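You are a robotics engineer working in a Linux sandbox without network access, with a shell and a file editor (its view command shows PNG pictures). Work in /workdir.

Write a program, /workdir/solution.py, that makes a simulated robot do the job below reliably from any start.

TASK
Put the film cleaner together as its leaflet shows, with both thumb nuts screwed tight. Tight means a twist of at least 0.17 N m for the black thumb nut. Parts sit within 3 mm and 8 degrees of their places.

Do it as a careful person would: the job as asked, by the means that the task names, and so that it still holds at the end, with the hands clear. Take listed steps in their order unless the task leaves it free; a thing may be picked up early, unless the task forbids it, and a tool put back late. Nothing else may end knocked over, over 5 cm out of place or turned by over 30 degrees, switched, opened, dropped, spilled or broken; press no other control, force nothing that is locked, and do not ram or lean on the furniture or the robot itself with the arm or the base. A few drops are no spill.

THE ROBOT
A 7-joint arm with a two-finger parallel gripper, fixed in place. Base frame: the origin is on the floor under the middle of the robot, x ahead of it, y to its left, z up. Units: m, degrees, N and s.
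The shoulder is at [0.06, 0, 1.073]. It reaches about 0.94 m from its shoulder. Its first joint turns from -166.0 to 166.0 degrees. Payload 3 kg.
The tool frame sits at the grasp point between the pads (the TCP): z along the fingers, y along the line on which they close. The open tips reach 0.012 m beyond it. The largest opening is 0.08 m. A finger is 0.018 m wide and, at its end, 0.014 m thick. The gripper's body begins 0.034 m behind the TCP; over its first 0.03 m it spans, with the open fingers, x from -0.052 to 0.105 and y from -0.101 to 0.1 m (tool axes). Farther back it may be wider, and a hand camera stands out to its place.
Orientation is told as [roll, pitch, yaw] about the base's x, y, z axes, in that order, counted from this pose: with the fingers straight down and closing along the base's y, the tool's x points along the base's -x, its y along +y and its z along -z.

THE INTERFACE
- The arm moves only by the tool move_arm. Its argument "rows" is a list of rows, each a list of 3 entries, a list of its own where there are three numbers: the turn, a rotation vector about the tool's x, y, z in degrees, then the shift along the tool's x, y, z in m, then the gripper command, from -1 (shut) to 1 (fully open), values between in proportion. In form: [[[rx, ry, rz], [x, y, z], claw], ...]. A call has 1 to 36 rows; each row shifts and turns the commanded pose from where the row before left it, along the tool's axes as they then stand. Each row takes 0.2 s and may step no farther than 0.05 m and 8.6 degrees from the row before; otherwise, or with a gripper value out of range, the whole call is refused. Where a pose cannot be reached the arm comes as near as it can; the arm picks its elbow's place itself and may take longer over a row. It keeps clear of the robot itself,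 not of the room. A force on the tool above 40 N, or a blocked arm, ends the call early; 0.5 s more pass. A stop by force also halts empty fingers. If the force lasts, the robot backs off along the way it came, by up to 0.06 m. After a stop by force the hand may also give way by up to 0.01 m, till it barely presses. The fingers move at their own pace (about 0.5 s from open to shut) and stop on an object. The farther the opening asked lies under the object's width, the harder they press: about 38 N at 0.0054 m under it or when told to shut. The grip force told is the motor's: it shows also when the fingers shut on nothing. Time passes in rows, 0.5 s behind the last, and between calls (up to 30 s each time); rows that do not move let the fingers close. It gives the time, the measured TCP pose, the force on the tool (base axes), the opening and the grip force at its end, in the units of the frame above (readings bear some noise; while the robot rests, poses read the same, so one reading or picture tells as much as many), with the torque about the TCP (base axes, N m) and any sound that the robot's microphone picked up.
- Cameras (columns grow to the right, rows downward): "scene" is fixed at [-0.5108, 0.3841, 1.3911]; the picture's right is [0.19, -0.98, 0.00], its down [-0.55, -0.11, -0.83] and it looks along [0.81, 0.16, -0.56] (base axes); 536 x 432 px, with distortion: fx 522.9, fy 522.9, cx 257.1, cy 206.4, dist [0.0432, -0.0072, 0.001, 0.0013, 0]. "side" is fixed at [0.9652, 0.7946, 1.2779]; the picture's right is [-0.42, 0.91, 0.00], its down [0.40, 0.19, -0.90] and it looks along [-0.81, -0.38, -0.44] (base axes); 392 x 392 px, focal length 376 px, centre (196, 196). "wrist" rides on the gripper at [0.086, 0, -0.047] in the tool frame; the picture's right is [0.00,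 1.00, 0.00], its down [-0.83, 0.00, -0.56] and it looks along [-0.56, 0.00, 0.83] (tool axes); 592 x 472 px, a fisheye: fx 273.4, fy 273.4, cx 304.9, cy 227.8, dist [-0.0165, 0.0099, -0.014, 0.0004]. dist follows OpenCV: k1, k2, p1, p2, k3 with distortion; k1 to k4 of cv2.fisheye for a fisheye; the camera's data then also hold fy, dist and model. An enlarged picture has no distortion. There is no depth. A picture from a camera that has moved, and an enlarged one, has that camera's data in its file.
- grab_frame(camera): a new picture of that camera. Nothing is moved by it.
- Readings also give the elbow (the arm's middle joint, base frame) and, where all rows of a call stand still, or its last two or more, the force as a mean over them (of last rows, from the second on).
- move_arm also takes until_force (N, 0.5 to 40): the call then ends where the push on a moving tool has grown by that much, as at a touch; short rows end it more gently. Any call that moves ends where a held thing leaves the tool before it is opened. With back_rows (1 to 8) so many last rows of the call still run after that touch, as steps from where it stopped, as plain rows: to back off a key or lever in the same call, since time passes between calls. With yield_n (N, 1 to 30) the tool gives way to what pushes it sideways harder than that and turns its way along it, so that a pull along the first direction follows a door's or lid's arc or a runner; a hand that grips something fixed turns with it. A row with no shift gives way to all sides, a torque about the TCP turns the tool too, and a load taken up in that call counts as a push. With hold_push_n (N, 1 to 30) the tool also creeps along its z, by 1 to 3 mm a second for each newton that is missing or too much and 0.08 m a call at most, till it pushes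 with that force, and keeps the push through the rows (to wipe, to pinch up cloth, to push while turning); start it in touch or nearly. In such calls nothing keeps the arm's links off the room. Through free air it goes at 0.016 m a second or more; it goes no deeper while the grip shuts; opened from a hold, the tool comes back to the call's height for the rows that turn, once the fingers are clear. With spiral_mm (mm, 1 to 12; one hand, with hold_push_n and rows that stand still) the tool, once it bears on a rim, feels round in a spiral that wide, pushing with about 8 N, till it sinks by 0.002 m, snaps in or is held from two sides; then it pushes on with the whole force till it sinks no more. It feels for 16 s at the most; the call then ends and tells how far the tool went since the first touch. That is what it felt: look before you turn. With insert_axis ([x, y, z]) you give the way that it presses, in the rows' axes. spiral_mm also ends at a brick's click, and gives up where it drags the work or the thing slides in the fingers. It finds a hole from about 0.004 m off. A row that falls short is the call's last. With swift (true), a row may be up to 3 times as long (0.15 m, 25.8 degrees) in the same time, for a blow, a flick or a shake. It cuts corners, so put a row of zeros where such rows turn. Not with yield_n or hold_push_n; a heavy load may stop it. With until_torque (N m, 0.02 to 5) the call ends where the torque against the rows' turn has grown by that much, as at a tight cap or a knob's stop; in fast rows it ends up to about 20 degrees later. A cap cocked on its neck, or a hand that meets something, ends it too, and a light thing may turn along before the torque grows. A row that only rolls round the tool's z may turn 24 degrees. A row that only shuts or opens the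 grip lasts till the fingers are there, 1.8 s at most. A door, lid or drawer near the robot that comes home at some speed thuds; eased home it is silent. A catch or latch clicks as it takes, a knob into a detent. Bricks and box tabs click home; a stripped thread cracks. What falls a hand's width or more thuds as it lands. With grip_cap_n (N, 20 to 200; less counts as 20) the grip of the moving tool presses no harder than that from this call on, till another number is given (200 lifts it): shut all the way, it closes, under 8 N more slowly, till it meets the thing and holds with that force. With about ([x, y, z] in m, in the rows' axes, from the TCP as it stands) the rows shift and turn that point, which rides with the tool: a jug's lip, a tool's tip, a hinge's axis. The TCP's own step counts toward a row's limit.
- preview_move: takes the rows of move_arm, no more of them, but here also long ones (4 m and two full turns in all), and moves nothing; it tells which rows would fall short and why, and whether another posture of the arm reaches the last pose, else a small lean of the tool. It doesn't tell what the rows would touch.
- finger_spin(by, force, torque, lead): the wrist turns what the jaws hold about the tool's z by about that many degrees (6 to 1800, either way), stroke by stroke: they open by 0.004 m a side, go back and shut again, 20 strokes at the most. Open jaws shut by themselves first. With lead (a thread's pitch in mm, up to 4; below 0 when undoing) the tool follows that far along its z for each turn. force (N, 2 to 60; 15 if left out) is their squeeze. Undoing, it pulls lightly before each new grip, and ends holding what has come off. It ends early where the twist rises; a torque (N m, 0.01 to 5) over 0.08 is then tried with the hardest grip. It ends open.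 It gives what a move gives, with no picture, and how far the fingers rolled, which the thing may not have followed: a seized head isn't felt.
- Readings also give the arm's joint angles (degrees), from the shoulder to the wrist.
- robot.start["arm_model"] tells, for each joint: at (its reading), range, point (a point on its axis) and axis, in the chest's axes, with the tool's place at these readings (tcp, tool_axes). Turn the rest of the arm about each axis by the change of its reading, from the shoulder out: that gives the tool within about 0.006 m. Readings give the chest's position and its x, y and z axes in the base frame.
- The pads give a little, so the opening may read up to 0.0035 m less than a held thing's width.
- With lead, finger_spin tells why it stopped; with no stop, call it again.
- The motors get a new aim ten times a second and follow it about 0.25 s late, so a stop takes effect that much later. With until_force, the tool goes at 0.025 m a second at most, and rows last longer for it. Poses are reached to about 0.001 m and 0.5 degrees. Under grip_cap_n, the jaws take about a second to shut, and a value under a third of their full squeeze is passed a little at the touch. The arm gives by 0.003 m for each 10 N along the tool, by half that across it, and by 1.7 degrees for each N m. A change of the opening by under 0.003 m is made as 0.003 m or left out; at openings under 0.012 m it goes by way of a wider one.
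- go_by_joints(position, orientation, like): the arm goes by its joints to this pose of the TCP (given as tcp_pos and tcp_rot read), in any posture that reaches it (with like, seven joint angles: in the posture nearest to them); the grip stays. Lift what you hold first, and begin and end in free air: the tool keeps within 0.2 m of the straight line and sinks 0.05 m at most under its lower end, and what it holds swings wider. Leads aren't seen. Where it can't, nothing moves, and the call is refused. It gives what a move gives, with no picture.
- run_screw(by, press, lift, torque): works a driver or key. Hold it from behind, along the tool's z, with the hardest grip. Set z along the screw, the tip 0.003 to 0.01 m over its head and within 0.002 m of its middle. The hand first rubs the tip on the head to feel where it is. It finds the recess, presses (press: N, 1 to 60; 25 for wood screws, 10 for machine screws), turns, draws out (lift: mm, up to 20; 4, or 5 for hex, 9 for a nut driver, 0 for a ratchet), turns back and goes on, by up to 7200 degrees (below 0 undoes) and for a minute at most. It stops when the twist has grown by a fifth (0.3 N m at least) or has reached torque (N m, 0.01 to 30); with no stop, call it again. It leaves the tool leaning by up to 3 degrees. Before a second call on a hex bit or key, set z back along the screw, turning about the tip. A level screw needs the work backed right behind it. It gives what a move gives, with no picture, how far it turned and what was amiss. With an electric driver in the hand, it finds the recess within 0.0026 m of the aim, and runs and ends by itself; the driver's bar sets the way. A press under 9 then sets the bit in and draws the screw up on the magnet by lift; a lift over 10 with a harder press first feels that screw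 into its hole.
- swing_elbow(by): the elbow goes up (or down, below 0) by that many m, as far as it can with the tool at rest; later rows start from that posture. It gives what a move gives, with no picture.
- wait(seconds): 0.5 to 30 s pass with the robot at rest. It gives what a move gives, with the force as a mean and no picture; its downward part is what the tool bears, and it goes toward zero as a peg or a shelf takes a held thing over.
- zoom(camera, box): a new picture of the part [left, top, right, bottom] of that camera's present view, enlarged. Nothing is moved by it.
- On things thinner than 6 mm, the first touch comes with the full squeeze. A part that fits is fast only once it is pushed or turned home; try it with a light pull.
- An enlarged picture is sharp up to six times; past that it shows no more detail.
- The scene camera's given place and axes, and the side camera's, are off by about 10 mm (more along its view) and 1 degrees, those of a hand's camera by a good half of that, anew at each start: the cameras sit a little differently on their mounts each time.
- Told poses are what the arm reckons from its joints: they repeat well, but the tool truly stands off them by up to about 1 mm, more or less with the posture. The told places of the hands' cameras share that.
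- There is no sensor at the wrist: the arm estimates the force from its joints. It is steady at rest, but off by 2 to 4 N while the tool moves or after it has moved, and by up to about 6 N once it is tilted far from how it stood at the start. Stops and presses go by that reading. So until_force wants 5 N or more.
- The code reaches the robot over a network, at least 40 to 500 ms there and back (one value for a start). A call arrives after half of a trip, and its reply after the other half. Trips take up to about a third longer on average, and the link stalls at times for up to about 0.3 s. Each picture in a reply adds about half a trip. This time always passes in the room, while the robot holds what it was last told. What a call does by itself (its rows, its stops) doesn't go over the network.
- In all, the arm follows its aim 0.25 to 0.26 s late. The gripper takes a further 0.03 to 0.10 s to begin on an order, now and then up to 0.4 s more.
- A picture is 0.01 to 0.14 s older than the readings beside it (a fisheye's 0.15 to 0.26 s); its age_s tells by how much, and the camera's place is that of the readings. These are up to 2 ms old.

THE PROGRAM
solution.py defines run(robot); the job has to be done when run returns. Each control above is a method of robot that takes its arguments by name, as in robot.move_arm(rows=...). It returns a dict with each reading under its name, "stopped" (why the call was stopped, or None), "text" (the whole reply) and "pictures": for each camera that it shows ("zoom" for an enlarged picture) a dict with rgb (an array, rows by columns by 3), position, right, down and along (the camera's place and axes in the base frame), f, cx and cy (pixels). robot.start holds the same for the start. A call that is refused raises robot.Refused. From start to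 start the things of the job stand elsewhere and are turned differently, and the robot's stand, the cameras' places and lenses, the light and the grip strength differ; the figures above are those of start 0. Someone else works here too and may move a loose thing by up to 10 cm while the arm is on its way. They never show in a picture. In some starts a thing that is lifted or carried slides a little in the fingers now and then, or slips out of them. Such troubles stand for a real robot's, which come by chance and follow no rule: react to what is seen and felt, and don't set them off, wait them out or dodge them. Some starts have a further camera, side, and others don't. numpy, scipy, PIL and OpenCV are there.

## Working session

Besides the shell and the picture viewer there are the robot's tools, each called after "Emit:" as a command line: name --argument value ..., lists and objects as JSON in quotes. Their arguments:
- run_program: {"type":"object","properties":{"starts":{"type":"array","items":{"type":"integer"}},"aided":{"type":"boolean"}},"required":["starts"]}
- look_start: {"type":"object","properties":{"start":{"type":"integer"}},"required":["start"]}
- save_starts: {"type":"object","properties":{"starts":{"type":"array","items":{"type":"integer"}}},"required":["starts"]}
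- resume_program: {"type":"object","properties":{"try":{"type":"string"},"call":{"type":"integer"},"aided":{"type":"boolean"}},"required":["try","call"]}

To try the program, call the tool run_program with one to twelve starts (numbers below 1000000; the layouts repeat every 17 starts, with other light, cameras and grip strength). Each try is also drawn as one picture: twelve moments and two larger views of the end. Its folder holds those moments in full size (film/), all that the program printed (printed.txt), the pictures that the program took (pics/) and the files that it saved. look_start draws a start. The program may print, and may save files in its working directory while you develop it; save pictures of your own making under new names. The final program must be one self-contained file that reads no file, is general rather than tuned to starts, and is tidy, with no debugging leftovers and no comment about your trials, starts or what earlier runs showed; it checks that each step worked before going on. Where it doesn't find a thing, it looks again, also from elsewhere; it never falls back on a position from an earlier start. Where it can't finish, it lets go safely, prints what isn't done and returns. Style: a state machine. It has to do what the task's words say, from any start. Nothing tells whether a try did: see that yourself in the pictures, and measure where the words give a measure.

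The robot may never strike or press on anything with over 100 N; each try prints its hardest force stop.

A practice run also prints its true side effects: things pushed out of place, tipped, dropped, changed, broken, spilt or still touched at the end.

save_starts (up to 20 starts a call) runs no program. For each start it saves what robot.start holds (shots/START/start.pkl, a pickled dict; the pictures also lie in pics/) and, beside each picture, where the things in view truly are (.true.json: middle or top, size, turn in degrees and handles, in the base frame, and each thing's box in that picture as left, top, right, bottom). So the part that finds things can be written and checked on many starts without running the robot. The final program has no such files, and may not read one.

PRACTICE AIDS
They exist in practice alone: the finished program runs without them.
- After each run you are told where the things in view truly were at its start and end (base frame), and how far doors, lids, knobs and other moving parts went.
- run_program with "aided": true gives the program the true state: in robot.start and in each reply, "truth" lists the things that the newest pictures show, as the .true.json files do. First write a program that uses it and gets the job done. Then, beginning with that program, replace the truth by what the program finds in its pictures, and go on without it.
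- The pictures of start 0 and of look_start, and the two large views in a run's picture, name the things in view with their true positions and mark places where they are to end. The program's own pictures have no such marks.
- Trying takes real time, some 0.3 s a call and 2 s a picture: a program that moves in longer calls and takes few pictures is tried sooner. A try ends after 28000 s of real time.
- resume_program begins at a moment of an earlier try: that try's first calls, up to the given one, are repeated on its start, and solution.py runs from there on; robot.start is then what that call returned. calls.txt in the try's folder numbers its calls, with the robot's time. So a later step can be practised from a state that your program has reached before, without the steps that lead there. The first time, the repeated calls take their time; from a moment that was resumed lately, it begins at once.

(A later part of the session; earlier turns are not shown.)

Emit:
run_program --starts '[51,104,110,114,119,118,101,115,3,117,10]' --aided true

```text
start 51: the program ran to its end; ended at 1230 s after 500 calls; force stops 0; side effects: none; picture: runs/034_start51/film.png
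truly, at the start (base frame, m): white adhesive roll middle [0.416, 0.41, 0.753], turned 164.0 degrees; blue tacky roll middle [0.206, 0.491, 0.751], turned 61.0 degrees; blue tacky roll middle [0.046, 0.614, 0.751], turned -174.0 degrees; white adhesive roll middle [0.263, 0.729, 0.753], turned 165.0 degrees; red pressure block middle [0.132, 0.715, 0.752], turned -130.0 degrees; red pressure block middle [0.411, 0.763, 0.752], turned -79.0 degrees; yellow bridge middle [0.104, 0.648, 0.744], turned 8.0 degrees; black thumb nut middle [0.242, 0.405, 0.747], turned -66.0 degrees; black thumb nut middle [0.367, 0.694, 0.747], turned 90.0 degrees; purple blade fuse middle [-0.135, 0.414, 0.755], turned 0.0 degrees; purple blade fuse middle [-0.135, 0.448, 0.755], turned 0.0 degrees; purple blade fuse middle [-0.135, 0.482, 0.755], turned 0.0 degrees; brass thumb nut middle [-0.225, 0.41, 0.747], turned 0.0 degrees; purple blade fuse middle [-0.135, 0.516, 0.755], turned 0.0 degrees; brass thumb nut middle [-0.295, 0.41, 0.747], turned 0.0 degrees; green driver card middle [-0.122, 0.571, 0.766], turned 0.0 degrees
truly, at the end (base frame, m): white adhesive roll middle [0.099, 0.56, 0.77], turned 180.0 degrees; blue tacky roll middle [0.101, 0.56, 0.794], turned 180.0 degrees; blue tacky roll middle [0.101, 0.56, 0.816], turned 0.0 degrees; white adhesive roll middle [0.1, 0.56, 0.84], turned -180.0 degrees; red pressure block middle [0.163, 0.559, 0.856], turned 0.0 degrees; red pressure block middle [0.039, 0.559, 0.856], turned 0.0 degrees; yellow bridge middle [0.1, 0.56, 0.873], turned 180.0 degrees; black thumb nut middle [0.188, 0.56, 0.885], turned 43.0 degrees; black thumb nut middle [0.012, 0.56, 0.885], turned 142.0 degrees; green driver card middle [-0.122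, 0.571, 0.766], turned 0.0 degrees; purple blade fuse middle [-0.135, 0.482, 0.755], turned 0.0 degrees; purple blade fuse middle [-0.135, 0.448, 0.755], turned 0.0 degrees; purple blade fuse middle [-0.135, 0.516, 0.755], turned 0.0 degrees; green driver card middle [-0.122, 0.605, 0.766], turned 0.0 degrees; purple blade fuse middle [-0.135, 0.414, 0.755], turned 0.0 degrees; blue pattern card middle [-0.122, 0.639, 0.766], turned 0.0 degrees
The film cleaner is put together, and both thumb nuts are tight.

start 104: the program ran to its end; ended at 1148 s after 447 calls; force stops 0; side effects: none; picture: runs/034_start104/film.png
truly, at the start (base frame, m): white adhesive roll middle [0.118, -0.555, 0.756], turned 144.0 degrees; blue tacky roll middle [0.223, -0.773, 0.751], turned 50.0 degrees; blue tacky roll middle [0.357, -0.583, 0.752], turned -38.0 degrees; white adhesive roll middle [0.422, -0.525, 0.761], turned -58.0 degrees; red pressure block middle [0.307, -0.691, 0.752], turned -16.0 degrees; red pressure block middle [0.041, -0.668, 0.752], turned 67.0 degrees; yellow bridge middle [0.424, -0.498, 0.744], turned -109.0 degrees; black thumb nut middle [-0.001, -0.596, 0.747], turned -33.0 degrees; black thumb nut middle [0.108, -0.447, 0.747], turned -47.0 degrees; green driver card middle [0.49, -0.317, 0.766], turned -135.0 degrees; purple blade fuse middle [0.412, -0.221, 0.755], turned -135.0 degrees; purple blade fuse middle [0.436, -0.245, 0.755], turned -135.0 degrees; purple blade fuse middle [0.388, -0.197, 0.755], turned -135.0 degrees; purple blade fuse middle [0.46, -0.269, 0.755], turned -135.0 degrees; green driver card middle [0.514, -0.341, 0.766], turned -135.0 degrees; blue pattern card middle [0.538, -0.365, 0.766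], turned -135.0 degrees
truly, at the end (base frame, m): white adhesive roll middle [0.326, -0.466, 0.77], turned -135.0 degrees; blue tacky roll middle [0.325, -0.467, 0.794], turned 45.0 degrees; blue tacky roll middle [0.326, -0.466, 0.816], turned 45.0 degrees; white adhesive roll middle [0.326, -0.467, 0.84], turned -135.0 degrees; red pressure block middle [0.369, -0.422, 0.856], turned 45.0 degrees; red pressure block middle [0.282, -0.511, 0.856], turned 45.0 degrees; yellow bridge middle [0.325, -0.467, 0.873], turned -135.0 degrees; black thumb nut middle [0.388, -0.404, 0.885], turned -99.0 degrees; black thumb nut middle [0.263, -0.529, 0.885], turned -93.0 degrees; film cleaner leaflet middle [0.44, -0.785, 0.873], turned -132.0 degrees; green driver card middle [0.49, -0.317, 0.766], turned -135.0 degrees; green driver card middle [0.514, -0.341, 0.766], turned -135.0 degrees; blue pattern card middle [0.538, -0.365, 0.766], turned -135.0 degrees; green driver card middle [0.562, -0.389, 0.766], turned -135.0 degrees; green driver card middle [0.586, -0.413, 0.766], turned -135.0 degrees; purple blade fuse middle [0.46, -0.269, 0.755], turned -135.0 degrees
seat: the arm stopped: stopped in row 11: the held thing left the tool; the commanded pose is now the measured one
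The film cleaner is put together, and both thumb nuts are tight.

start 110: the program ran to its end; ended at 1136 s after 497 calls; force stops 0; side effects: none; picture: runs/034_start110/film.png
truly, at the start (base frame, m): white adhesive roll middle [0.644, 0.064, 0.762], turned -45.0 degrees; blue tacky roll middle [0.541, -0.025, 0.751], turned -27.0 degrees; blue tacky roll middle [0.526, 0.355, 0.759], turned 26.0 degrees; white adhesive roll middle [0.716, 0.192, 0.755], turned 89.0 degrees; red pressure block middle [0.593, 0.01, 0.752], turned 90.0 degrees; red pressure block middle [0.654, -0.148, 0.752], turned -20.0 degrees; yellow bridge middle [0.56, 0.33, 0.744], turned -53.0 degrees; black thumb nut middle [0.713, -0.023, 0.747], turned 107.0 degrees; black thumb nut middle [0.918, 0.107, 0.747], turned -16.0 degrees
truly, at the end (base frame, m): white adhesive roll middle [0.502, 0.218, 0.77], turned -45.0 degrees; blue tacky roll middle [0.502, 0.219, 0.794], turned 135.0 degrees; blue tacky roll middle [0.501, 0.219, 0.816], turned 135.0 degrees; white adhesive roll middle [0.502, 0.218, 0.84], turned 135.0 degrees; red pressure block middle [0.458, 0.263, 0.856], turned -45.0 degrees; red pressure block middle [0.546, 0.175, 0.856], turned -45.0 degrees; yellow bridge middle [0.503, 0.219, 0.873], turned 135.0 degrees; black thumb nut middle [0.44, 0.281, 0.885], turned 149.0 degrees; black thumb nut middle [0.564, 0.157, 0.885], turned 88.0 degrees; green driver card middle [0.353, 0.384, 0.766], turned -45.0 degrees; purple blade fuse middle [0.281, 0.33, 0.755], turned -45.0 degrees; purple blade fuse middle [0.305, 0.354, 0.755], turned -45.0 degrees; purple blade fuse middle [0.257, 0.306, 0.755], turned -45.0 degrees; green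 driver card middle [0.377, 0.408, 0.766], turned -45.0 degrees; purple blade fuse middle [0.233, 0.282, 0.755], turned -45.0 degrees; blue pattern card middle [0.401, 0.432, 0.766], turned -45.0 degrees
grip: the hand met something on its way to the thumb nut
The film cleaner is put together, and both thumb nuts are tight.

start 114: the program ran to its end; ended at 1261 s after 470 calls; force stops 1, the hardest at 41 N; side effects: none; picture: runs/034_start114/film.png
truly, at the start (base frame, m): white adhesive roll middle [0.26, 0.601, 0.762], turned 0.0 degrees; blue tacky roll middle [0.386, 0.572, 0.754], turned 95.0 degrees; blue tacky roll middle [0.06, 0.469, 0.751], turned 161.0 degrees; white adhesive roll middle [0.152, 0.743, 0.753], turned 123.0 degrees; red pressure block middle [0.414, 0.439, 0.752], turned 110.0 degrees; red pressure block middle [0.417, 0.677, 0.752], turned 36.0 degrees; yellow bridge middle [0.013, 0.743, 0.744], turned -2.0 degrees; black thumb nut middle [0.211, 0.761, 0.747], turned 175.0 degrees; black thumb nut middle [0.362, 0.444, 0.747], turned 44.0 degrees; purple blade fuse middle [-0.185, 0.498, 0.755], turned 0.0 degrees; green driver card middle [-0.172, 0.621, 0.766], turned 0.0 degrees; purple blade fuse middle [-0.185, 0.464, 0.755], turned 0.0 degrees; purple blade fuse middle [-0.185, 0.532, 0.755], turned 0.0 degrees; purple blade fuse middle [-0.185, 0.566, 0.755], turned 0.0 degrees; green driver card middle [-0.172, 0.655, 0.766], turned 0.0 degrees; blue pattern card middle [-0.172, 0.689, 0.766], turned 0.0 degrees
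truly, at the end (base frame, m): white adhesive roll middle [0.049, 0.61, 0.77], turned 0.0 degrees; blue tacky roll middle [0.051, 0.61, 0.816], turned -180.0 degrees; blue tacky roll middle [0.051, 0.61, 0.794], turned -180.0 degrees; white adhesive roll middle [0.05, 0.61, 0.84], turned 180.0 degrees; red pressure block middle [-0.012, 0.609, 0.856], turned -180.0 degrees; red pressure block middle [0.112, 0.609, 0.856], turned -180.0 degrees; yellow bridge middle [0.049, 0.609, 0.873], turned 0.0 degrees; black thumb nut middle [-0.038, 0.61, 0.885], turned -117.0 degrees; black thumb nut middle [0.138, 0.61, 0.885], turned 139.0 degrees; green driver card middle [-0.172, 0.621, 0.766], turned 0.0 degrees; purple blade fuse middle [-0.185, 0.532, 0.755], turned 0.0 degrees; purple blade fuse middle [-0.185, 0.498, 0.755], turned 0.0 degrees; purple blade fuse middle [-0.185, 0.566, 0.755], turned 0.0 degrees; green driver card middle [-0.172, 0.655, 0.766], turned 0.0 degrees; purple blade fuse middle [-0.185, 0.464, 0.755], turned 0.0 degrees; blue pattern card middle [-0.172, 0.689, 0.766], turned 0.0 degrees
set down: the arm stopped: stopped in row 18: the held thing left the tool; the commanded pose is now the measured one
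seat: the arm stopped: stopped in row 3: the held thing left the tool; the commanded pose is now the measured one
The film cleaner is put together, and both thumb nuts are tight.

start 119: the program ran to its end; ended at 1620 s after 762 calls; force stops 3, the hardest at 44 N; side effects: none; picture: runs/034_start119/film.png
truly, at the start (base frame, m): white adhesive roll middle [0.416, 0.41, 0.753], turned 164.0 degrees; blue tacky roll middle [0.205, 0.491, 0.751], turned 61.0 degrees; blue tacky roll middle [0.046, 0.614, 0.751], turned -174.0 degrees; white adhesive roll middle [0.262, 0.729, 0.753], turned 165.0 degrees; red pressure block middle [0.132, 0.715, 0.752], turned -130.0 degrees; red pressure block middle [0.411, 0.763, 0.752], turned -79.0 degrees; yellow bridge middle [0.103, 0.648, 0.744], turned 8.0 degrees; black thumb nut middle [0.242, 0.405, 0.747], turned -66.0 degrees; black thumb nut middle [0.367, 0.695, 0.747], turned 90.0 degrees; green driver card middle [-0.122, 0.571, 0.766], turned 0.0 degrees; green driver card middle [-0.122, 0.605, 0.766], turned 0.0 degrees; purple blade fuse middle [-0.135, 0.482, 0.755], turned 0.0 degrees; purple blade fuse middle [-0.135, 0.516, 0.755], turned 0.0 degrees; purple blade fuse middle [-0.135, 0.448, 0.755], turned 0.0 degrees; blue pattern card middle [-0.122, 0.639, 0.766], turned 0.0 degrees; purple blade fuse middle [-0.135, 0.414, 0.755], turned 0.0 degrees
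truly, at the end (base frame, m): white adhesive roll middle [0.1, 0.56, 0.77], turned 0.0 degrees; blue tacky roll middle [0.101, 0.56, 0.794], turned -180.0 degrees; blue tacky roll middle [0.099, 0.56, 0.816], turned -180.0 degrees; white adhesive roll middle [0.099, 0.56, 0.84], turned -180.0 degrees; red pressure block middle [0.037, 0.561, 0.856], turned 0.0 degrees; red pressure block middle [0.161, 0.56, 0.856], turned 0.0 degrees; yellow bridge middle [0.099, 0.561, 0.873], turned -180.0 degrees; black thumb nut middle [0.188, 0.56, 0.885], turned 58.0 degrees; black thumb nut middle [0.012, 0.56, 0.885], turned 140.0 degrees; film cleaner leaflet middle [0.134, 0.88, 0.873], turned 0.0 degrees; green driver card middle [-0.122, 0.673, 0.766], turned 0.0 degrees; blue pattern card middle [-0.122, 0.639, 0.766], turned 0.0 degrees; green driver card middle [-0.122, 0.707, 0.766], turned 0.0 degrees; green driver card middle [-0.122, 0.605, 0.766], turned 0.0 degrees; green driver card middle [-0.122, 0.571, 0.766], turned 0.0 degrees; purple blade fuse middle [-0.135, 0.516, 0.755], turned 0.0 degrees
set down: the arm stopped: stopped in row 3: the held thing left the tool; the commanded pose is now the measured one
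seat: the arm stopped: stopped in row 3: the held thing left the tool; the commanded pose is now the measured one
set down: the arm stopped: stopped in row 6: the held thing left the tool; the commanded pose is now the measured one
seat: the arm stopped: stopped in row 16: the held thing left the tool; the commanded pose is now the measured one
grip: the arm stopped: stopped in row 6: the held thing left the tool; the commanded pose is now the measured one
The film cleaner is put together, and both thumb nuts are tight.

start 118: the program ran to its end; ended at 1105 s after 491 calls; force stops 1, the hardest at 40 N; side effects: none; picture: runs/034_start118/film.png
truly, at the start (base frame, m): white adhesive roll middle [0.31, 0.501, 0.762], turned 0.0 degrees; blue tacky roll middle [0.464, 0.435, 0.751], turned 56.0 degrees; blue tacky roll middle [0.127, 0.615, 0.759], turned 161.0 degrees; white adhesive roll middle [0.31, 0.597, 0.762], turned 0.0 degrees; red pressure block middle [0.21, 0.352, 0.752], turned 79.0 degrees; red pressure block middle [0.489, 0.63, 0.752], turned 1.0 degrees; yellow bridge middle [0.052, 0.652, 0.744], turned 153.0 degrees; black thumb nut middle [0.238, 0.662, 0.747], turned 19.0 degrees; black thumb nut middle [0.471, 0.33, 0.747], turned -24.0 degrees; purple blade fuse middle [-0.135, 0.398, 0.755], turned 0.0 degrees; purple blade fuse middle [-0.135, 0.432, 0.755], turned 0.0 degrees; green driver card middle [-0.122, 0.521, 0.766], turned 0.0 degrees; purple blade fuse middle [-0.135, 0.364, 0.755], turned 0.0 degrees; purple blade fuse middle [-0.135, 0.466, 0.755], turned 0.0 degrees; green driver card middle [-0.122, 0.555, 0.766], turned 0.0 degrees; blue pattern card middle [-0.122, 0.589, 0.766],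 turned 0.0 degrees
truly, at the end (base frame, m): white adhesive roll middle [0.1, 0.51, 0.84], turned 0.0 degrees; blue tacky roll middle [0.101, 0.51, 0.794], turned 0.0 degrees; blue tacky roll middle [0.1, 0.51, 0.816], turned -180.0 degrees; white adhesive roll middle [0.1, 0.51, 0.77], turned 0.0 degrees; red pressure block middle [0.038, 0.511, 0.856], turned -180.0 degrees; red pressure block middle [0.163, 0.509, 0.856], turned 180.0 degrees; yellow bridge middle [0.099, 0.511, 0.873], turned 180.0 degrees; black thumb nut middle [0.012, 0.51, 0.885], turned 81.0 degrees; black thumb nut middle [0.188, 0.51, 0.885], turned 67.0 degrees; green driver card middle [-0.122, 0.555, 0.766], turned 0.0 degrees; blue pattern card middle [-0.122, 0.589, 0.766], turned 0.0 degrees; green driver card middle [-0.122, 0.521, 0.766], turned 0.0 degrees; green driver card middle [-0.122, 0.623, 0.766], turned 0.0 degrees; green driver card middle [-0.122, 0.657, 0.766], turned 0.0 degrees; purple blade fuse middle [-0.135, 0.466, 0.755], turned 0.0 degrees; purple blade fuse middle [-0.135, 0.432, 0.755], turned 0.0 degrees
approach: the white roll is not where it was
The film cleaner is put together, and both thumb nuts are tight.

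start 101: the program ran to its end; ended at 1038 s after 425 calls; force stops 0; side effects: none; picture: runs/034_start101/film.png
truly, at the start (base frame, m): white adhesive roll middle [0.31, 0.501, 0.762], turned 0.0 degrees; blue tacky roll middle [0.464, 0.435, 0.751], turned 56.0 degrees; blue tacky roll middle [0.126, 0.615, 0.759], turned 161.0 degrees; white adhesive roll middle [0.31, 0.597, 0.762], turned 0.0 degrees; red pressure block middle [0.21, 0.352, 0.752], turned 79.0 degrees; red pressure block middle [0.489, 0.63, 0.752], turned 1.0 degrees; yellow bridge middle [0.052, 0.652, 0.744], turned 153.0 degrees; black thumb nut middle [0.238, 0.662, 0.747], turned 19.0 degrees; black thumb nut middle [0.471, 0.33, 0.747], turned -24.0 degrees; purple blade fuse middle [-0.135, 0.398, 0.755], turned 0.0 degrees; green driver card middle [-0.122, 0.521, 0.766], turned 0.0 degrees; purple blade fuse middle [-0.135, 0.432, 0.755], turned 0.0 degrees; purple blade fuse middle [-0.135, 0.364, 0.755], turned 0.0 degrees; purple blade fuse middle [-0.135, 0.466, 0.755], turned 0.0 degrees; green driver card middle [-0.122, 0.555, 0.766], turned 0.0 degrees; blue pattern card middle [-0.122, 0.589, 0.766], turned 0.0 degrees
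truly, at the end (base frame, m): white adhesive roll middle [0.099, 0.51, 0.77], turned 180.0 degrees; blue tacky roll middle [0.099, 0.51, 0.794], turned 0.0 degrees; blue tacky roll middle [0.101, 0.51, 0.816], turned -180.0 degrees; white adhesive roll middle [0.099, 0.51, 0.84], turned 180.0 degrees; red pressure block middle [0.161, 0.51, 0.856], turned -180.0 degrees; red pressure block middle [0.038, 0.509, 0.856], turned -180.0 degrees; yellow bridge middle [0.101, 0.511, 0.873], turned 180.0 degrees; black thumb nut middle [0.012, 0.51, 0.885], turned 87.0 degrees; black thumb nut middle [0.188, 0.51, 0.885], turned 69.0 degrees; purple blade fuse middle [-0.135, 0.398, 0.755], turned 0.0 degrees; purple blade fuse middle [-0.135, 0.432, 0.755], turned 0.0 degrees; green driver card middle [-0.122, 0.521, 0.766], turned 0.0 degrees; purple blade fuse middle [-0.135, 0.364, 0.755], turned 0.0 degrees; purple blade fuse middle [-0.135, 0.466, 0.755], turned 0.0 degrees; green driver card middle [-0.122, 0.555, 0.766], turned 0.0 degrees; blue pattern card middle [-0.122, 0.589, 0.766], turned 0.0 degrees
The film cleaner is put together, and both thumb nuts are tight.

start 115: the program crashed; ended at 967 s after 498 calls; force stops 0; side effects: none; picture: runs/034_start115/film.png
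truly, at the start (base frame, m): white adhesive roll middle [0.495, 0.207, 0.753], turned -166.0 degrees; blue tacky roll middle [0.44, 0.436, 0.755], turned 179.0 degrees; blue tacky roll middle [0.561, 0.481, 0.751], turned 137.0 degrees; white adhesive roll middle [0.74, 0.178, 0.756], turned -113.0 degrees; red pressure block middle [0.892, 0.226, 0.752], turned 95.0 degrees; red pressure block middle [0.567, 0.015, 0.752], turned 18.0 degrees; yellow bridge middle [0.494, 0.448, 0.744], turned -42.0 degrees; black thumb nut middle [0.6, 0.32, 0.747], turned 122.0 degrees; black thumb nut middle [0.511, 0.039, 0.747], turned -167.0 degrees
truly, at the end (base frame, m): white adhesive roll middle [0.466, 0.325, 0.77], turned -45.0 degrees; blue tacky roll middle [0.468, 0.324, 0.794], turned 135.0 degrees; blue tacky roll middle [0.467, 0.324, 0.816], turned -45.0 degrees; white adhesive roll middle [0.466, 0.326, 0.84], turned -45.0 degrees; red pressure block middle [0.511, 0.281, 0.856], turned 135.0 degrees; red pressure block middle [0.423, 0.368, 0.856], turned 135.0 degrees; yellow bridge middle [0.467, 0.325, 0.873], turned -45.0 degrees; black thumb nut middle [0.352, 0.253, 0.751], turned 30.0 degrees; black thumb nut middle [0.405, 0.387, 0.885], turned -137.0 degrees; green driver card middle [0.318, 0.49, 0.766], turned -45.0 degrees; purple blade fuse middle [0.245, 0.436, 0.755], turned -45.0 degrees; purple blade fuse middle [0.27, 0.46, 0.755], turned -45.0 degrees; purple blade fuse middle [0.221, 0.412, 0.755], turned -45.0 degrees; green driver card middle [0.342, 0.514, 0.766], turned -45.0 degrees; purple blade fuse middle [0.197, 0.388, 0.755], turned -45.0 degrees; blue pattern card middle [0.366, 0.538, 0.766], turned -45.0 degrees
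approach: the blue roll is not where it was
set down: the arm stopped: stopped in row 32: the held thing left the tool; the commanded pose is now the measured one
Traceback (most recent call last):
  File "<string>", line 83, in run
  File "/workdir/src/g_job.py", line 62, in run
    state = getattr(self, state.name.lower())()
  File "<string>", line 73, in g
  File "/workdir/src/g_job.py", line 263, in survey
    self.loose, self.examined = find_parts(views, self.frame, self.leaflet, self.seated, self.mirages), []
                                ~~~~~~~~~~^^^^^^^^^^^^^^^^^^^^^^^^^^^^^^^^^^^^^^^^^^^^^^^^^^^^^^^^^^^^
  File "<string>", line 41, in g
  File "/workdir/src/d1_find.py", line 180, in find_parts
    cloud, votes = voxels[likely], votes[:, likely]
                                   ~~~~~^^^^^^^^^^^
IndexError: too many indices for array: array is 1-dimensional, but 2 were indexed

start 3: the program ran to its end; ended at 1315 s after 620 calls; force stops 1, the hardest at 40 N; side effects: none; picture: runs/034_start3/film.png
truly, at the start (base frame, m): white adhesive roll middle [0.121, 0.556, 0.753], turned -168.0 degrees; blue tacky roll middle [0.515, 0.412, 0.751], turned 38.0 degrees; blue tacky roll middle [0.221, 0.627, 0.751], turned 177.0 degrees; white adhesive roll middle [0.109, 0.445, 0.763], turned 91.0 degrees; red pressure block middle [0.477, 0.58, 0.752], turned 175.0 degrees; red pressure block middle [0.363, 0.351, 0.752], turned 174.0 degrees; yellow bridge middle [0.067, 0.575, 0.744], turned -158.0 degrees; black thumb nut middle [0.382, 0.587, 0.747], turned 167.0 degrees; black thumb nut middle [0.222, 0.516, 0.747], turned 164.0 degrees; green driver card middle [-0.122, 0.505, 0.766], turned 0.0 degrees; blue pattern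 card middle [-0.122, 0.539, 0.766], turned 0.0 degrees; green driver card middle [-0.122, 0.471, 0.766], turned 0.0 degrees; green driver card middle [-0.122, 0.573, 0.766], turned 0.0 degrees; green driver card middle [-0.122, 0.607, 0.766], turned 0.0 degrees; purple blade fuse middle [-0.135, 0.416, 0.755], turned 0.0 degrees; purple blade fuse middle [-0.135, 0.382, 0.755], turned 0.0 degrees
truly, at the end (base frame, m): white adhesive roll middle [0.1, 0.46, 0.84], turned 0.0 degrees; blue tacky roll middle [0.101, 0.46, 0.794], turned -180.0 degrees; blue tacky roll middle [0.099, 0.46, 0.816], turned 180.0 degrees; white adhesive roll middle [0.101, 0.46, 0.77], turned -180.0 degrees; red pressure block middle [0.161, 0.459, 0.856], turned 0.0 degrees; red pressure block middle [0.038, 0.459, 0.856], turned 0.0 degrees; yellow bridge middle [0.101, 0.461, 0.873], turned -180.0 degrees; black thumb nut middle [0.012, 0.46, 0.885], turned -117.0 degrees; black thumb nut middle [0.188, 0.46, 0.885], turned 63.0 degrees; blue pattern card middle [-0.122, 0.539, 0.766], turned 0.0 degrees; green driver card middle [-0.122, 0.505, 0.766], turned 0.0 degrees; green driver card middle [-0.122, 0.573, 0.766], turned 0.0 degrees; green driver card middle [-0.122, 0.471, 0.766], turned 0.0 degrees; green driver card middle [-0.122, 0.607, 0.766], turned 0.0 degrees; purple blade fuse middle [-0.135, 0.416, 0.755], turned 0.0 degrees; purple blade fuse middle [-0.135, 0.382, 0.755], turned 0.0 degrees
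grip: the thumb nut is not seen in the fingers
seat: the arm stopped: stopped in row 7: the held thing left the tool; the commanded pose is now the measured one
The film cleaner is put together, and both thumb nuts are tight.

start 117: the program ran to its end; ended at 1054 s after 444 calls; force stops 0; side effects: none; picture: runs/034_start117/film.png
truly, at the start (base frame, m): white adhesive roll middle [0.045, 0.651, 0.758], turned -60.0 degrees; blue tacky roll middle [0.331, 0.452, 0.753], turned 62.0 degrees; blue tacky roll middle [0.414, 0.707, 0.751], turned 165.0 degrees; white adhesive roll middle [0.43, 0.447, 0.753], turned -92.0 degrees; red pressure block middle [0.499, 0.497, 0.752], turned 93.0 degrees; red pressure block middle [0.471, 0.619, 0.752], turned -154.0 degrees; yellow bridge middle [0.056, 0.702, 0.744], turned 1.0 degrees; black thumb nut middle [0.088, 0.468, 0.747], turned -7.0 degrees; black thumb nut middle [0.398, 0.551, 0.747], turned 108.0 degrees; purple blade fuse middle [-0.135, 0.414, 0.755], turned 0.0 degrees; purple blade fuse middle [-0.135, 0.448, 0.755], turned 0.0 degrees; purple blade fuse middle [-0.135, 0.482, 0.755], turned 0.0 degrees; green driver card middle [-0.122, 0.571, 0.766], turned 0.0 degrees; purple blade fuse middle [-0.135, 0.516, 0.755], turned 0.0 degrees; green driver card middle [-0.122, 0.605, 0.766], turned 0.0 degrees
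truly, at the end (base frame, m): white adhesive roll middle [0.1, 0.56, 0.84], turned 0.0 degrees; blue tacky roll middle [0.101, 0.56, 0.794], turned -180.0 degrees; blue tacky roll middle [0.1, 0.56, 0.816], turned 180.0 degrees; white adhesive roll middle [0.1, 0.56, 0.77], turned 0.0 degrees; red pressure block middle [0.038, 0.561, 0.856], turned -180.0 degrees; red pressure block middle [0.162, 0.561, 0.856], turned 0.0 degrees; yellow bridge middle [0.101, 0.56, 0.873], turned 180.0 degrees; black thumb nut middle [0.012, 0.56, 0.885], turned 35.0 degrees; black thumb nut middle [0.188, 0.56, 0.885], turned 41.0 degrees; green driver card middle [-0.122, 0.571, 0.766], turned 0.0 degrees; purple blade fuse middle [-0.135, 0.448, 0.755], turned 0.0 degrees; purple blade fuse middle [-0.135, 0.482, 0.755], turned 0.0 degrees; purple blade fuse middle [-0.135, 0.414, 0.755], turned 0.0 degrees; purple blade fuse middle [-0.135, 0.516, 0.755], turned 0.0 degrees; green driver card middle [-0.122, 0.605, 0.766], turned 0.0 degrees; blue pattern card middle [-0.122, 0.639, 0.766], turned 0.0 degrees
seat: the bridge does not go in
The film cleaner is put together, and both thumb nuts are tight.

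start 10: the program ran to its end; ended at 1092 s after 453 calls; force stops 0; side effects: none; picture: runs/034_start10/film.png
truly, at the start (base frame, m): white adhesive roll middle [0.332, 0.677, 0.756], turned -92.0 degrees; blue tacky roll middle [0.102, 0.655, 0.756], turned 169.0 degrees; blue tacky roll middle [0.369, 0.415, 0.751], turned 24.0 degrees; white adhesive roll middle [0.134, 0.568, 0.763], turned -91.0 degrees; red pressure block middle [0.492, 0.384, 0.752], turned 156.0 degrees; red pressure block middle [0.223, 0.739, 0.752], turned -17.0 degrees; yellow bridge middle [0.063, 0.666, 0.744], turned -118.0 degrees; black thumb nut middle [0.483, 0.482, 0.747], turned -162.0 degrees; black thumb nut middle [0.225, 0.695, 0.747], turned -160.0 degrees
truly, at the end (base frame, m): white adhesive roll middle [0.149, 0.56, 0.84], turned 0.0 degrees; blue tacky roll middle [0.151, 0.56, 0.816], turned -180.0 degrees; blue tacky roll middle [0.15, 0.56, 0.794], turned 0.0 degrees; white adhesive roll middle [0.148, 0.56, 0.77], turned -180.0 degrees; red pressure block middle [0.087, 0.559, 0.856], turned -180.0 degrees; red pressure block middle [0.212, 0.561, 0.856], turned 180.0 degrees; yellow bridge middle [0.149, 0.559, 0.873], turned -180.0 degrees; black thumb nut middle [0.238, 0.56, 0.885], turned -158.0 degrees; black thumb nut middle [0.062, 0.56, 0.885], turned -70.0 degrees; green driver card middle [-0.072, 0.571, 0.766], turned 0.0 degrees; purple blade fuse middle [-0.085, 0.482, 0.755], turned 0.0 degrees; purple blade fuse middle [-0.085, 0.516, 0.755], turned 0.0 degrees; purple blade fuse middle [-0.085, 0.448, 0.755], turned 0.0 degrees; green driver card middle [-0.072, 0.605, 0.766], turned 0.0 degrees; purple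 blade fuse middle [-0.085, 0.414, 0.755], turned 0.0 degrees; blue pattern card middle [-0.072, 0.639, 0.766], turned 0.0 degrees
The film cleaner is put together, and both thumb nuts are tight.
```

```bash
cd /workdir && cat dev/l.sh; tail -42 runs/034_start115/log.txt | cut -c1-230; tail -45 runs/034_start115/joints.txt
```

```text
#!/bin/bash
# compact log: l.sh RUNDIR [pattern]
sed -e 's/the force on the tool changed by as much as was asked.*tool got/TOUCH/; s/; the commanded pose is now the measured one//; s/np.float64//g; s/{.by.*lead.: 1.0}//; s/the twist at the wrist rose to the torque asked for/TWIST/; s/ None//g; s/  */ /g' $1/log.txt | grep -v '\] [A-Z_]* [0-9]$' | grep -E "${2:-.}" | cut -c1-${3:-170}
[401   792]    > finger_spin {'by': 360, 'force': 20, 'torque': 0.22, 'lead': 1.0} None None 360.0 F [-0.5, -1.7, 1.3] gap 0.0372 tcp [-88.2   1.8 153.6]
[403   821]    > finger_spin {'by': 360, 'force': 20, 'torque': 0.22, 'lead': 1.0} the twist at the wrist rose to the torque asked for None 237.0 F [1.1, -0.3, 1.0] gap 0.0369 tcp [-88.2   1.5 154.5]
[403   821] TIGHTEN 7
[420   838]   borne 0.30 [-14.0 -10.0 -10.0 -13.0 -18.0 -11.0   1.0  14.0  29.0  29.0]
[420   838] CHECK_SEAT 7
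[425   844]   frame 1.00 [-0.3  0.3 -0.0] rot [-0.0 -0.0 -0.0]
[425   844]   frame 0.80 [ 0.3  0.3 -0.0] rot [-0.0  0.0 -0.0]
[425   844]   seat black 0.99 off [-0.2 -0.4 -0.6] askew 0.0 ERR [-0.4 -1.6  0.3] dyaw 0.9 ttilt 0
[425   844] SURVEY 8
[435   858]   found 1 in 4 views 0.4s: black [99 90  7]
[435   858] PLAN 8
[435   858] EXAMINE 8
[439   867]   lie 0.98 rank 0 [98.2 90.2  6.8] yaw 47.4 xz -0.3 tilt 0.3 ERR [ 0.6 -1.4  0.2] dyaw 0.5 ttilt 0 1.0s
[439   867] PLAN 8
[439   867]   task black seats=False cost 4.7 play 16 w 23 hold [0.1 0.5 8.6] tool [97.9 90.7 15.5] z[ 10.8 -17.8 -97.8] cam -58  1.0s
[439   867] APPROACH 8
[443   873]   near 0.95 moved [-0.6 -0.0  0.4] 1.5 ERR [-0.0 -1.4  0.6] dyaw -1.1 ttilt 0
[445   875]   near 0.97 moved [-0.5 -0.1  1.4] 1.2 ERR [ 0.1 -1.5  1.6] dyaw -0.7 ttilt 0
[445   875] GRIP 8
[449   879]   held 0.98 moved [-0.2  1.1 -0.2] rot [ 0.4  0.3 -0.0] gap 0.0231 36.0 ERR [-0.4 -1.6  0.9] dyaw -0.9 ttilt 0
[450   882] SET_DOWN 8
[451   889]    > move_arm {} stopped in row 32: the held thing left the tool; the commanded pose is now the measured one None  F [-0.6, -1.2, -2.2] gap 0.0 tcp [ -29.8 -132.1   64.2]
[451   889]   !! Setback('the arm stopped: stopped in row 32: the held thing left the tool; the commanded pose is now the measured one')
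[451   889] RECOVER 8
[453   893] SURVEY 8
[462   907]   found 1 in 4 views 0.4s: black [  44 -100   11]
[462   907] PLAN 8
[462   907] EXAMINE 8
[466   918]   lie 0.88 rank 2 [ 44.0 -99.4  11.5] yaw 111.5 xz 17.9 tilt 89.7 ERR [ 1.0 -0.9  0.9] dyaw -2.4 ttilt 90 1.1s
[466   918] PLAN 8
[466   918]   task black seats=False cost 12.3 play 16 w 15 hold [4.8 2.6 0.0] tool [ 42.6 -95.9  15.4] z[   0.6    0.0 -100.0] cam -69  1.3s
[466   918] APPROACH 8
[470   929]   near 0.93 moved [-1.0 -0.3  0.1] 2.9 ERR [ 0.0 -1.1  1.0] dyaw 0.5 ttilt 90
[472   931]   near 0.96 moved [-1.0 -0.4  0.2] 2.6 ERR [ 0.0 -1.3  1.1] dyaw 0.2 ttilt 90
[472   931] GRIP 8
[476   936]   held 0.55 moved [-0.0  0.9 -0.1] rot [ 0.7  0.2 -0.0] gap 0.0147 36.5 ERR [ 0.1 -1.1  1.4] dyaw 3.4 ttilt 89
[477   938] SET_DOWN 8
[479   942]   held 0.98 moved [ 0.5 -0.6 -0.2] rot [ 0.1 30.0 -0.2] gap 0.0147 36.1 ERR [-0.8 -1.9  1.5] dyaw 0.8 ttilt 90
[482   949]    > move_arm {'until_force': 6} stopped in row 5: the force on the tool changed by as much as was asked; the commanded pose now lies on the row's line, as far along as the tool got None  F [-0.2, 0.9, 0.6] gap 0.0147 
[482   949]   lowered, 1.0 above; err [-0.1  0.0  1.0] [-0.3 -0.2 -0.1] F [-0.8  0.5  0.6] [ -29.1 -128.0   16.2] z[ 10.7  44.4 -89.0] cam -106
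[486   953] SURVEY 8
[498   967]   !! IndexError('too many indices for array: array is 1-dimensional, but 2 were indexed')
441 move_arm [ 28.1  36.5   6.5  97.6 -14.2  56.0 -34.9] elbow [ 279.0  128.0 1278.1] tcp [604.0 339.8 853.9] [ 0.5 11.9 77.6]
442 move_arm [ 28.0  36.6   6.5  97.4 -14.2  56.0 -35.1] elbow [ 280.1  128.0 1277.9] tcp [605.0 339.1 854.0] [ 0.6 11.9 77.7]
444 move_arm [ 28.1  41.0   5.4  99.0 -15.3  50.1 -32.7] elbow [ 294.0  132.8 1258.0] tcp [602.1 328.8 800.0] [ 0.1 12.0 76.0]
446 move_arm [ 29.3  44.8   3.2  99.6 -14.8  45.3 -33.0] elbow [ 303.0  141.0 1239.0] tcp [598.7 319.1 757.4] [ 0.1 12.0 76.0]
447 move_arm [ 29.3  44.8   3.2  99.6 -14.8  45.3 -33.0] elbow [ 303.0  141.0 1239.0] tcp [598.7 319.2 757.4] [ 0.1 12.0 76.0]
448 move_arm [ 29.3  44.8   3.2  99.6 -14.8  45.3 -33.0] elbow [ 303.0  141.0 1239.0] tcp [598.7 319.2 757.4] [ 0.1 12.0 76.0]
450 move_arm [ 29.0  41.7   3.6 100.7 -14.5  47.3 -33.4] elbow [ 295.1  136.1 1254.1] tcp [598.5 318.6 782.4] [ 0.1 12.0 76.0]
451 move_arm [ 34.0  10.4   9.2 156.1  42.0  14.4  62.2] elbow [ 166.0   88.1 1369.1] tcp [351.8 251.7 804.6] [  0.2  11.6 -60.0]
452 move_arm [ 33.8  -0.2   5.8 158.8  31.4  22.2  70.4] elbow [ 122.9   52.1 1388.9] tcp [356.2 242.9 853.5] [  0.3  11.5 -60.0]
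453 move_arm [ 30.4 -18.9   6.1 157.4  20.3  41.7  80.9] elbow [  34.1   -4.7 1398.9] tcp [356.3 242.7 960.1] [  0.3  11.5 -60.0]
454 move_arm [ 30.4 -18.9   6.0 157.4  20.4  41.7  80.9] elbow [  34.1   -4.7 1398.9] tcp [356.4 242.8 960.1] [  0.3  11.5 -60.0]
455 move_arm [ 34.8  -0.1   4.4 127.1   2.8  60.7   7.0] elbow [ 123.0   52.0 1389.0] tcp [ 441.7  320.3 1007.7] [ 1.3  7.8 30.8]
457 move_arm [ 16.9  14.2  -7.8 108.5  -4.8  64.6 -49.0] elbow [ 213.0   35.0 1359.1] tcp [ 640.9   81.1 1006.2] [ 1.7  9.3 60.7]
459 move_arm [ 16.1  54.2 -14.7  47.3  29.0  88.6  63.7] elbow [ 356.9   63.8 1193.1] tcp [796.9 180.1 993.0] [ -0.9  19.0 -60.5]
461 move_arm [ 37.8  21.3 -12.8 103.3  32.6  63.2  70.2] elbow [ 221.1  102.0 1337.8] tcp [593.6 338.0 988.5] [ -1.8  24.2 -61.8]
463 move_arm [  19.7    6.8    2.0  133.3   -0.1   39.6 -128.5] elbow [ 170.8   43.0 1377.0] tcp [541.6 191.9 929.3] [ -0.4   0.1 150.3]
465 move_arm [  37.3   -9.1   14.0  155.0  -33.7   28.6 -172.7] elbow [  71.2   32.9 1398.0] tcp [340.3 319.2 929.0] [  19.8    1.9 -106.6]
467 move_arm [  37.3   -9.1   14.0  155.0  -33.6   28.6 -172.7] elbow [  71.2   32.9 1398.0] tcp [340.4 319.1 929.0] [  19.8    1.9 -106.7]
468 move_arm [ 21.0   5.6  10.3 150.4  -2.7  24.2 -32.7] elbow [ 159.0   54.1 1380.1] tcp [427.3 226.9 855.3] [ 0.0  0.2 66.4]
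469 move_arm [ 21.1   5.6  10.1 150.6  -3.5  23.7 -32.1] elbow [ 159.0   54.1 1380.1] tcp [428.0 226.5 855.4] [-0.5  0.1 66.4]
471 move_arm [ 21.7  15.4   8.3 149.4  -8.9  15.1 -31.3] elbow [ 207.1   70.9 1355.9] tcp [427.8 227.2 801.3] [-0.3 -0.2 69.6]
473 move_arm [ 25.5  23.7   3.8 147.2 -12.7   9.3 -27.5] elbow [ 241.0   92.0 1329.0] tcp [427.4 226.4 756.2] [-0.4  0.3 69.0]
474 move_arm [ 25.5  23.7   3.8 147.2 -12.7   9.4 -27.5] elbow [ 241.0   92.0 1329.0] tcp [427.4 226.4 756.2] [-0.4  0.3 69.0]
475 move_arm [ 25.5  23.7   3.8 147.2 -12.7   9.4 -27.5] elbow [ 241.0   92.0 1329.0] tcp [427.4 226.4 756.2] [-0.4  0.3 69.0]
477 move_arm [ 23.6  19.0   6.0 148.5 -11.2  12.9 -28.8] elbow [ 222.0   79.9 1345.0] tcp [427.7 226.4 781.3] [-0.4  0.3 69.0]
478 move_arm [ 33.4  16.7   5.9 154.3  -2.5  11.8  11.4] elbow [ 197.0  100.1 1352.0] tcp [356.1 254.2 775.8] [ 0.8  2.8 30.2]
480 move_arm [123.7  46.2 -58.3 150.7 136.7  25.6 -84.2] elbow [ -25.1  253.9 1260.0] tcp [355.1 254.5 776.6] [  0.8 -27.0  29.2]
481 move_arm [122.7  49.3 -56.5 150.0 139.8  28.3 -85.4] elbow [ -26.9  264.0 1245.0] tcp [355.2 253.5 762.1] [  1.2 -27.3  29.5]
482 move_arm [122.4  50.2 -55.8 149.7 140.7  28.7 -85.5] elbow [ -28.1  267.1 1240.1] tcp [355.1 254.2 757.6] [  1.2 -27.4  29.5]
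483 move_arm [122.4  50.2 -55.8 149.7 140.7  28.7 -85.5] elbow [ -28.1  267.1 1240.1] tcp [355.1 254.2 757.6] [  1.2 -27.4  29.5]
484 move_arm [122.4  50.2 -55.8 149.7 140.7  28.7 -85.5] elbow [ -28.1  267.1 1240.1] tcp [355.1 254.2 757.6] [  1.2 -27.4  29.5]
485 move_arm [125.4  46.4 -58.8 152.3 139.0  26.8 -85.7] elbow [ -32.1  250.9 1259.9] tcp [347.5 249.2 775.4] [  1.2 -27.4  29.4]
486 move_arm [131.0  40.2 -64.3 155.9 136.4  23.1 -85.9] elbow [ -35.9  223.0 1291.1] tcp [335.5 241.9 801.9] [  1.2 -27.4  29.4]
487 move_arm [131.0  40.3 -64.3 155.9 136.4  23.1 -85.9] elbow [ -36.2  224.0 1290.9] tcp [335.5 241.9 801.9] [  1.2 -27.4  29.4]
488 move_arm [ 164.8    7.5 -108.7  152.4  140.9   -6.8 -114.4] elbow [  66.0   79.1 1390.0] tcp [335.6 242.6 898.6] [  1.1 -27.2  29.6]
489 move_arm [  24.8   11.6   22.8  123.4  164.7  -32.7 -151.1] elbow [ 172.0   87.1 1367.1] tcp [387.3 295.8 940.0] [  0.5 -14.6  29.6]
490 swing_elbow [  24.6   11.5   22.9  123.5  164.9  -32.5 -151.3] elbow [ 171.9   86.1 1368.2] tcp [387.2 295.8 940.0] [  0.6 -14.7  29.6]
491 move_arm [  21.9   11.5   24.8  123.5  164.8  -32.6 -152.7] elbow [ 173.1   83.1 1367.9] tcp [391.1 291.6 941.4] [  0.6 -14.7  30.1]
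492 move_arm [  20.6   11.5   25.5  123.4  164.9  -32.6 -153.4] elbow [ 175.0   81.1 1368.1] tcp [394.1 288.4 941.2] [  0.6 -14.7  30.1]
493 swing_elbow [  20.7   11.5   25.4  123.4  164.9  -32.6 -153.3] elbow [ 175.0   81.1 1368.1] tcp [393.9 288.5 941.2] [  0.6 -14.7  30.1]
494 move_arm [  18.8   11.7   26.8  123.2  164.8  -32.8 -154.4] elbow [ 177.1   78.9 1368.0] tcp [397.1 286.3 942.5] [  0.6 -14.7  30.6]
495 move_arm [  18.7   11.9   26.7  123.0  164.2  -32.4 -154.6] elbow [ 178.2   79.0 1367.2] tcp [400.9 285.8 941.4] [  0.3 -15.1  31.2]
496 swing_elbow [  18.7   11.9   26.7  123.0  164.1  -32.4 -154.6] elbow [ 178.2   79.0 1367.2] tcp [400.8 285.8 941.4] [  0.3 -15.1  31.2]
497 move_arm [  17.9   11.9   27.2  122.8  164.7  -32.5 -156.4] elbow [ 179.0   78.0 1366.9] tcp [401.9 285.6 942.5] [  0.3 -15.1  32.2]
498 move_arm [  18.0   12.3   27.1  122.4  164.4  -32.6 -156.2] elbow [ 180.8   79.0 1366.0] tcp [403.8 286.6 942.0] [  0.3 -15.0  32.2]
```

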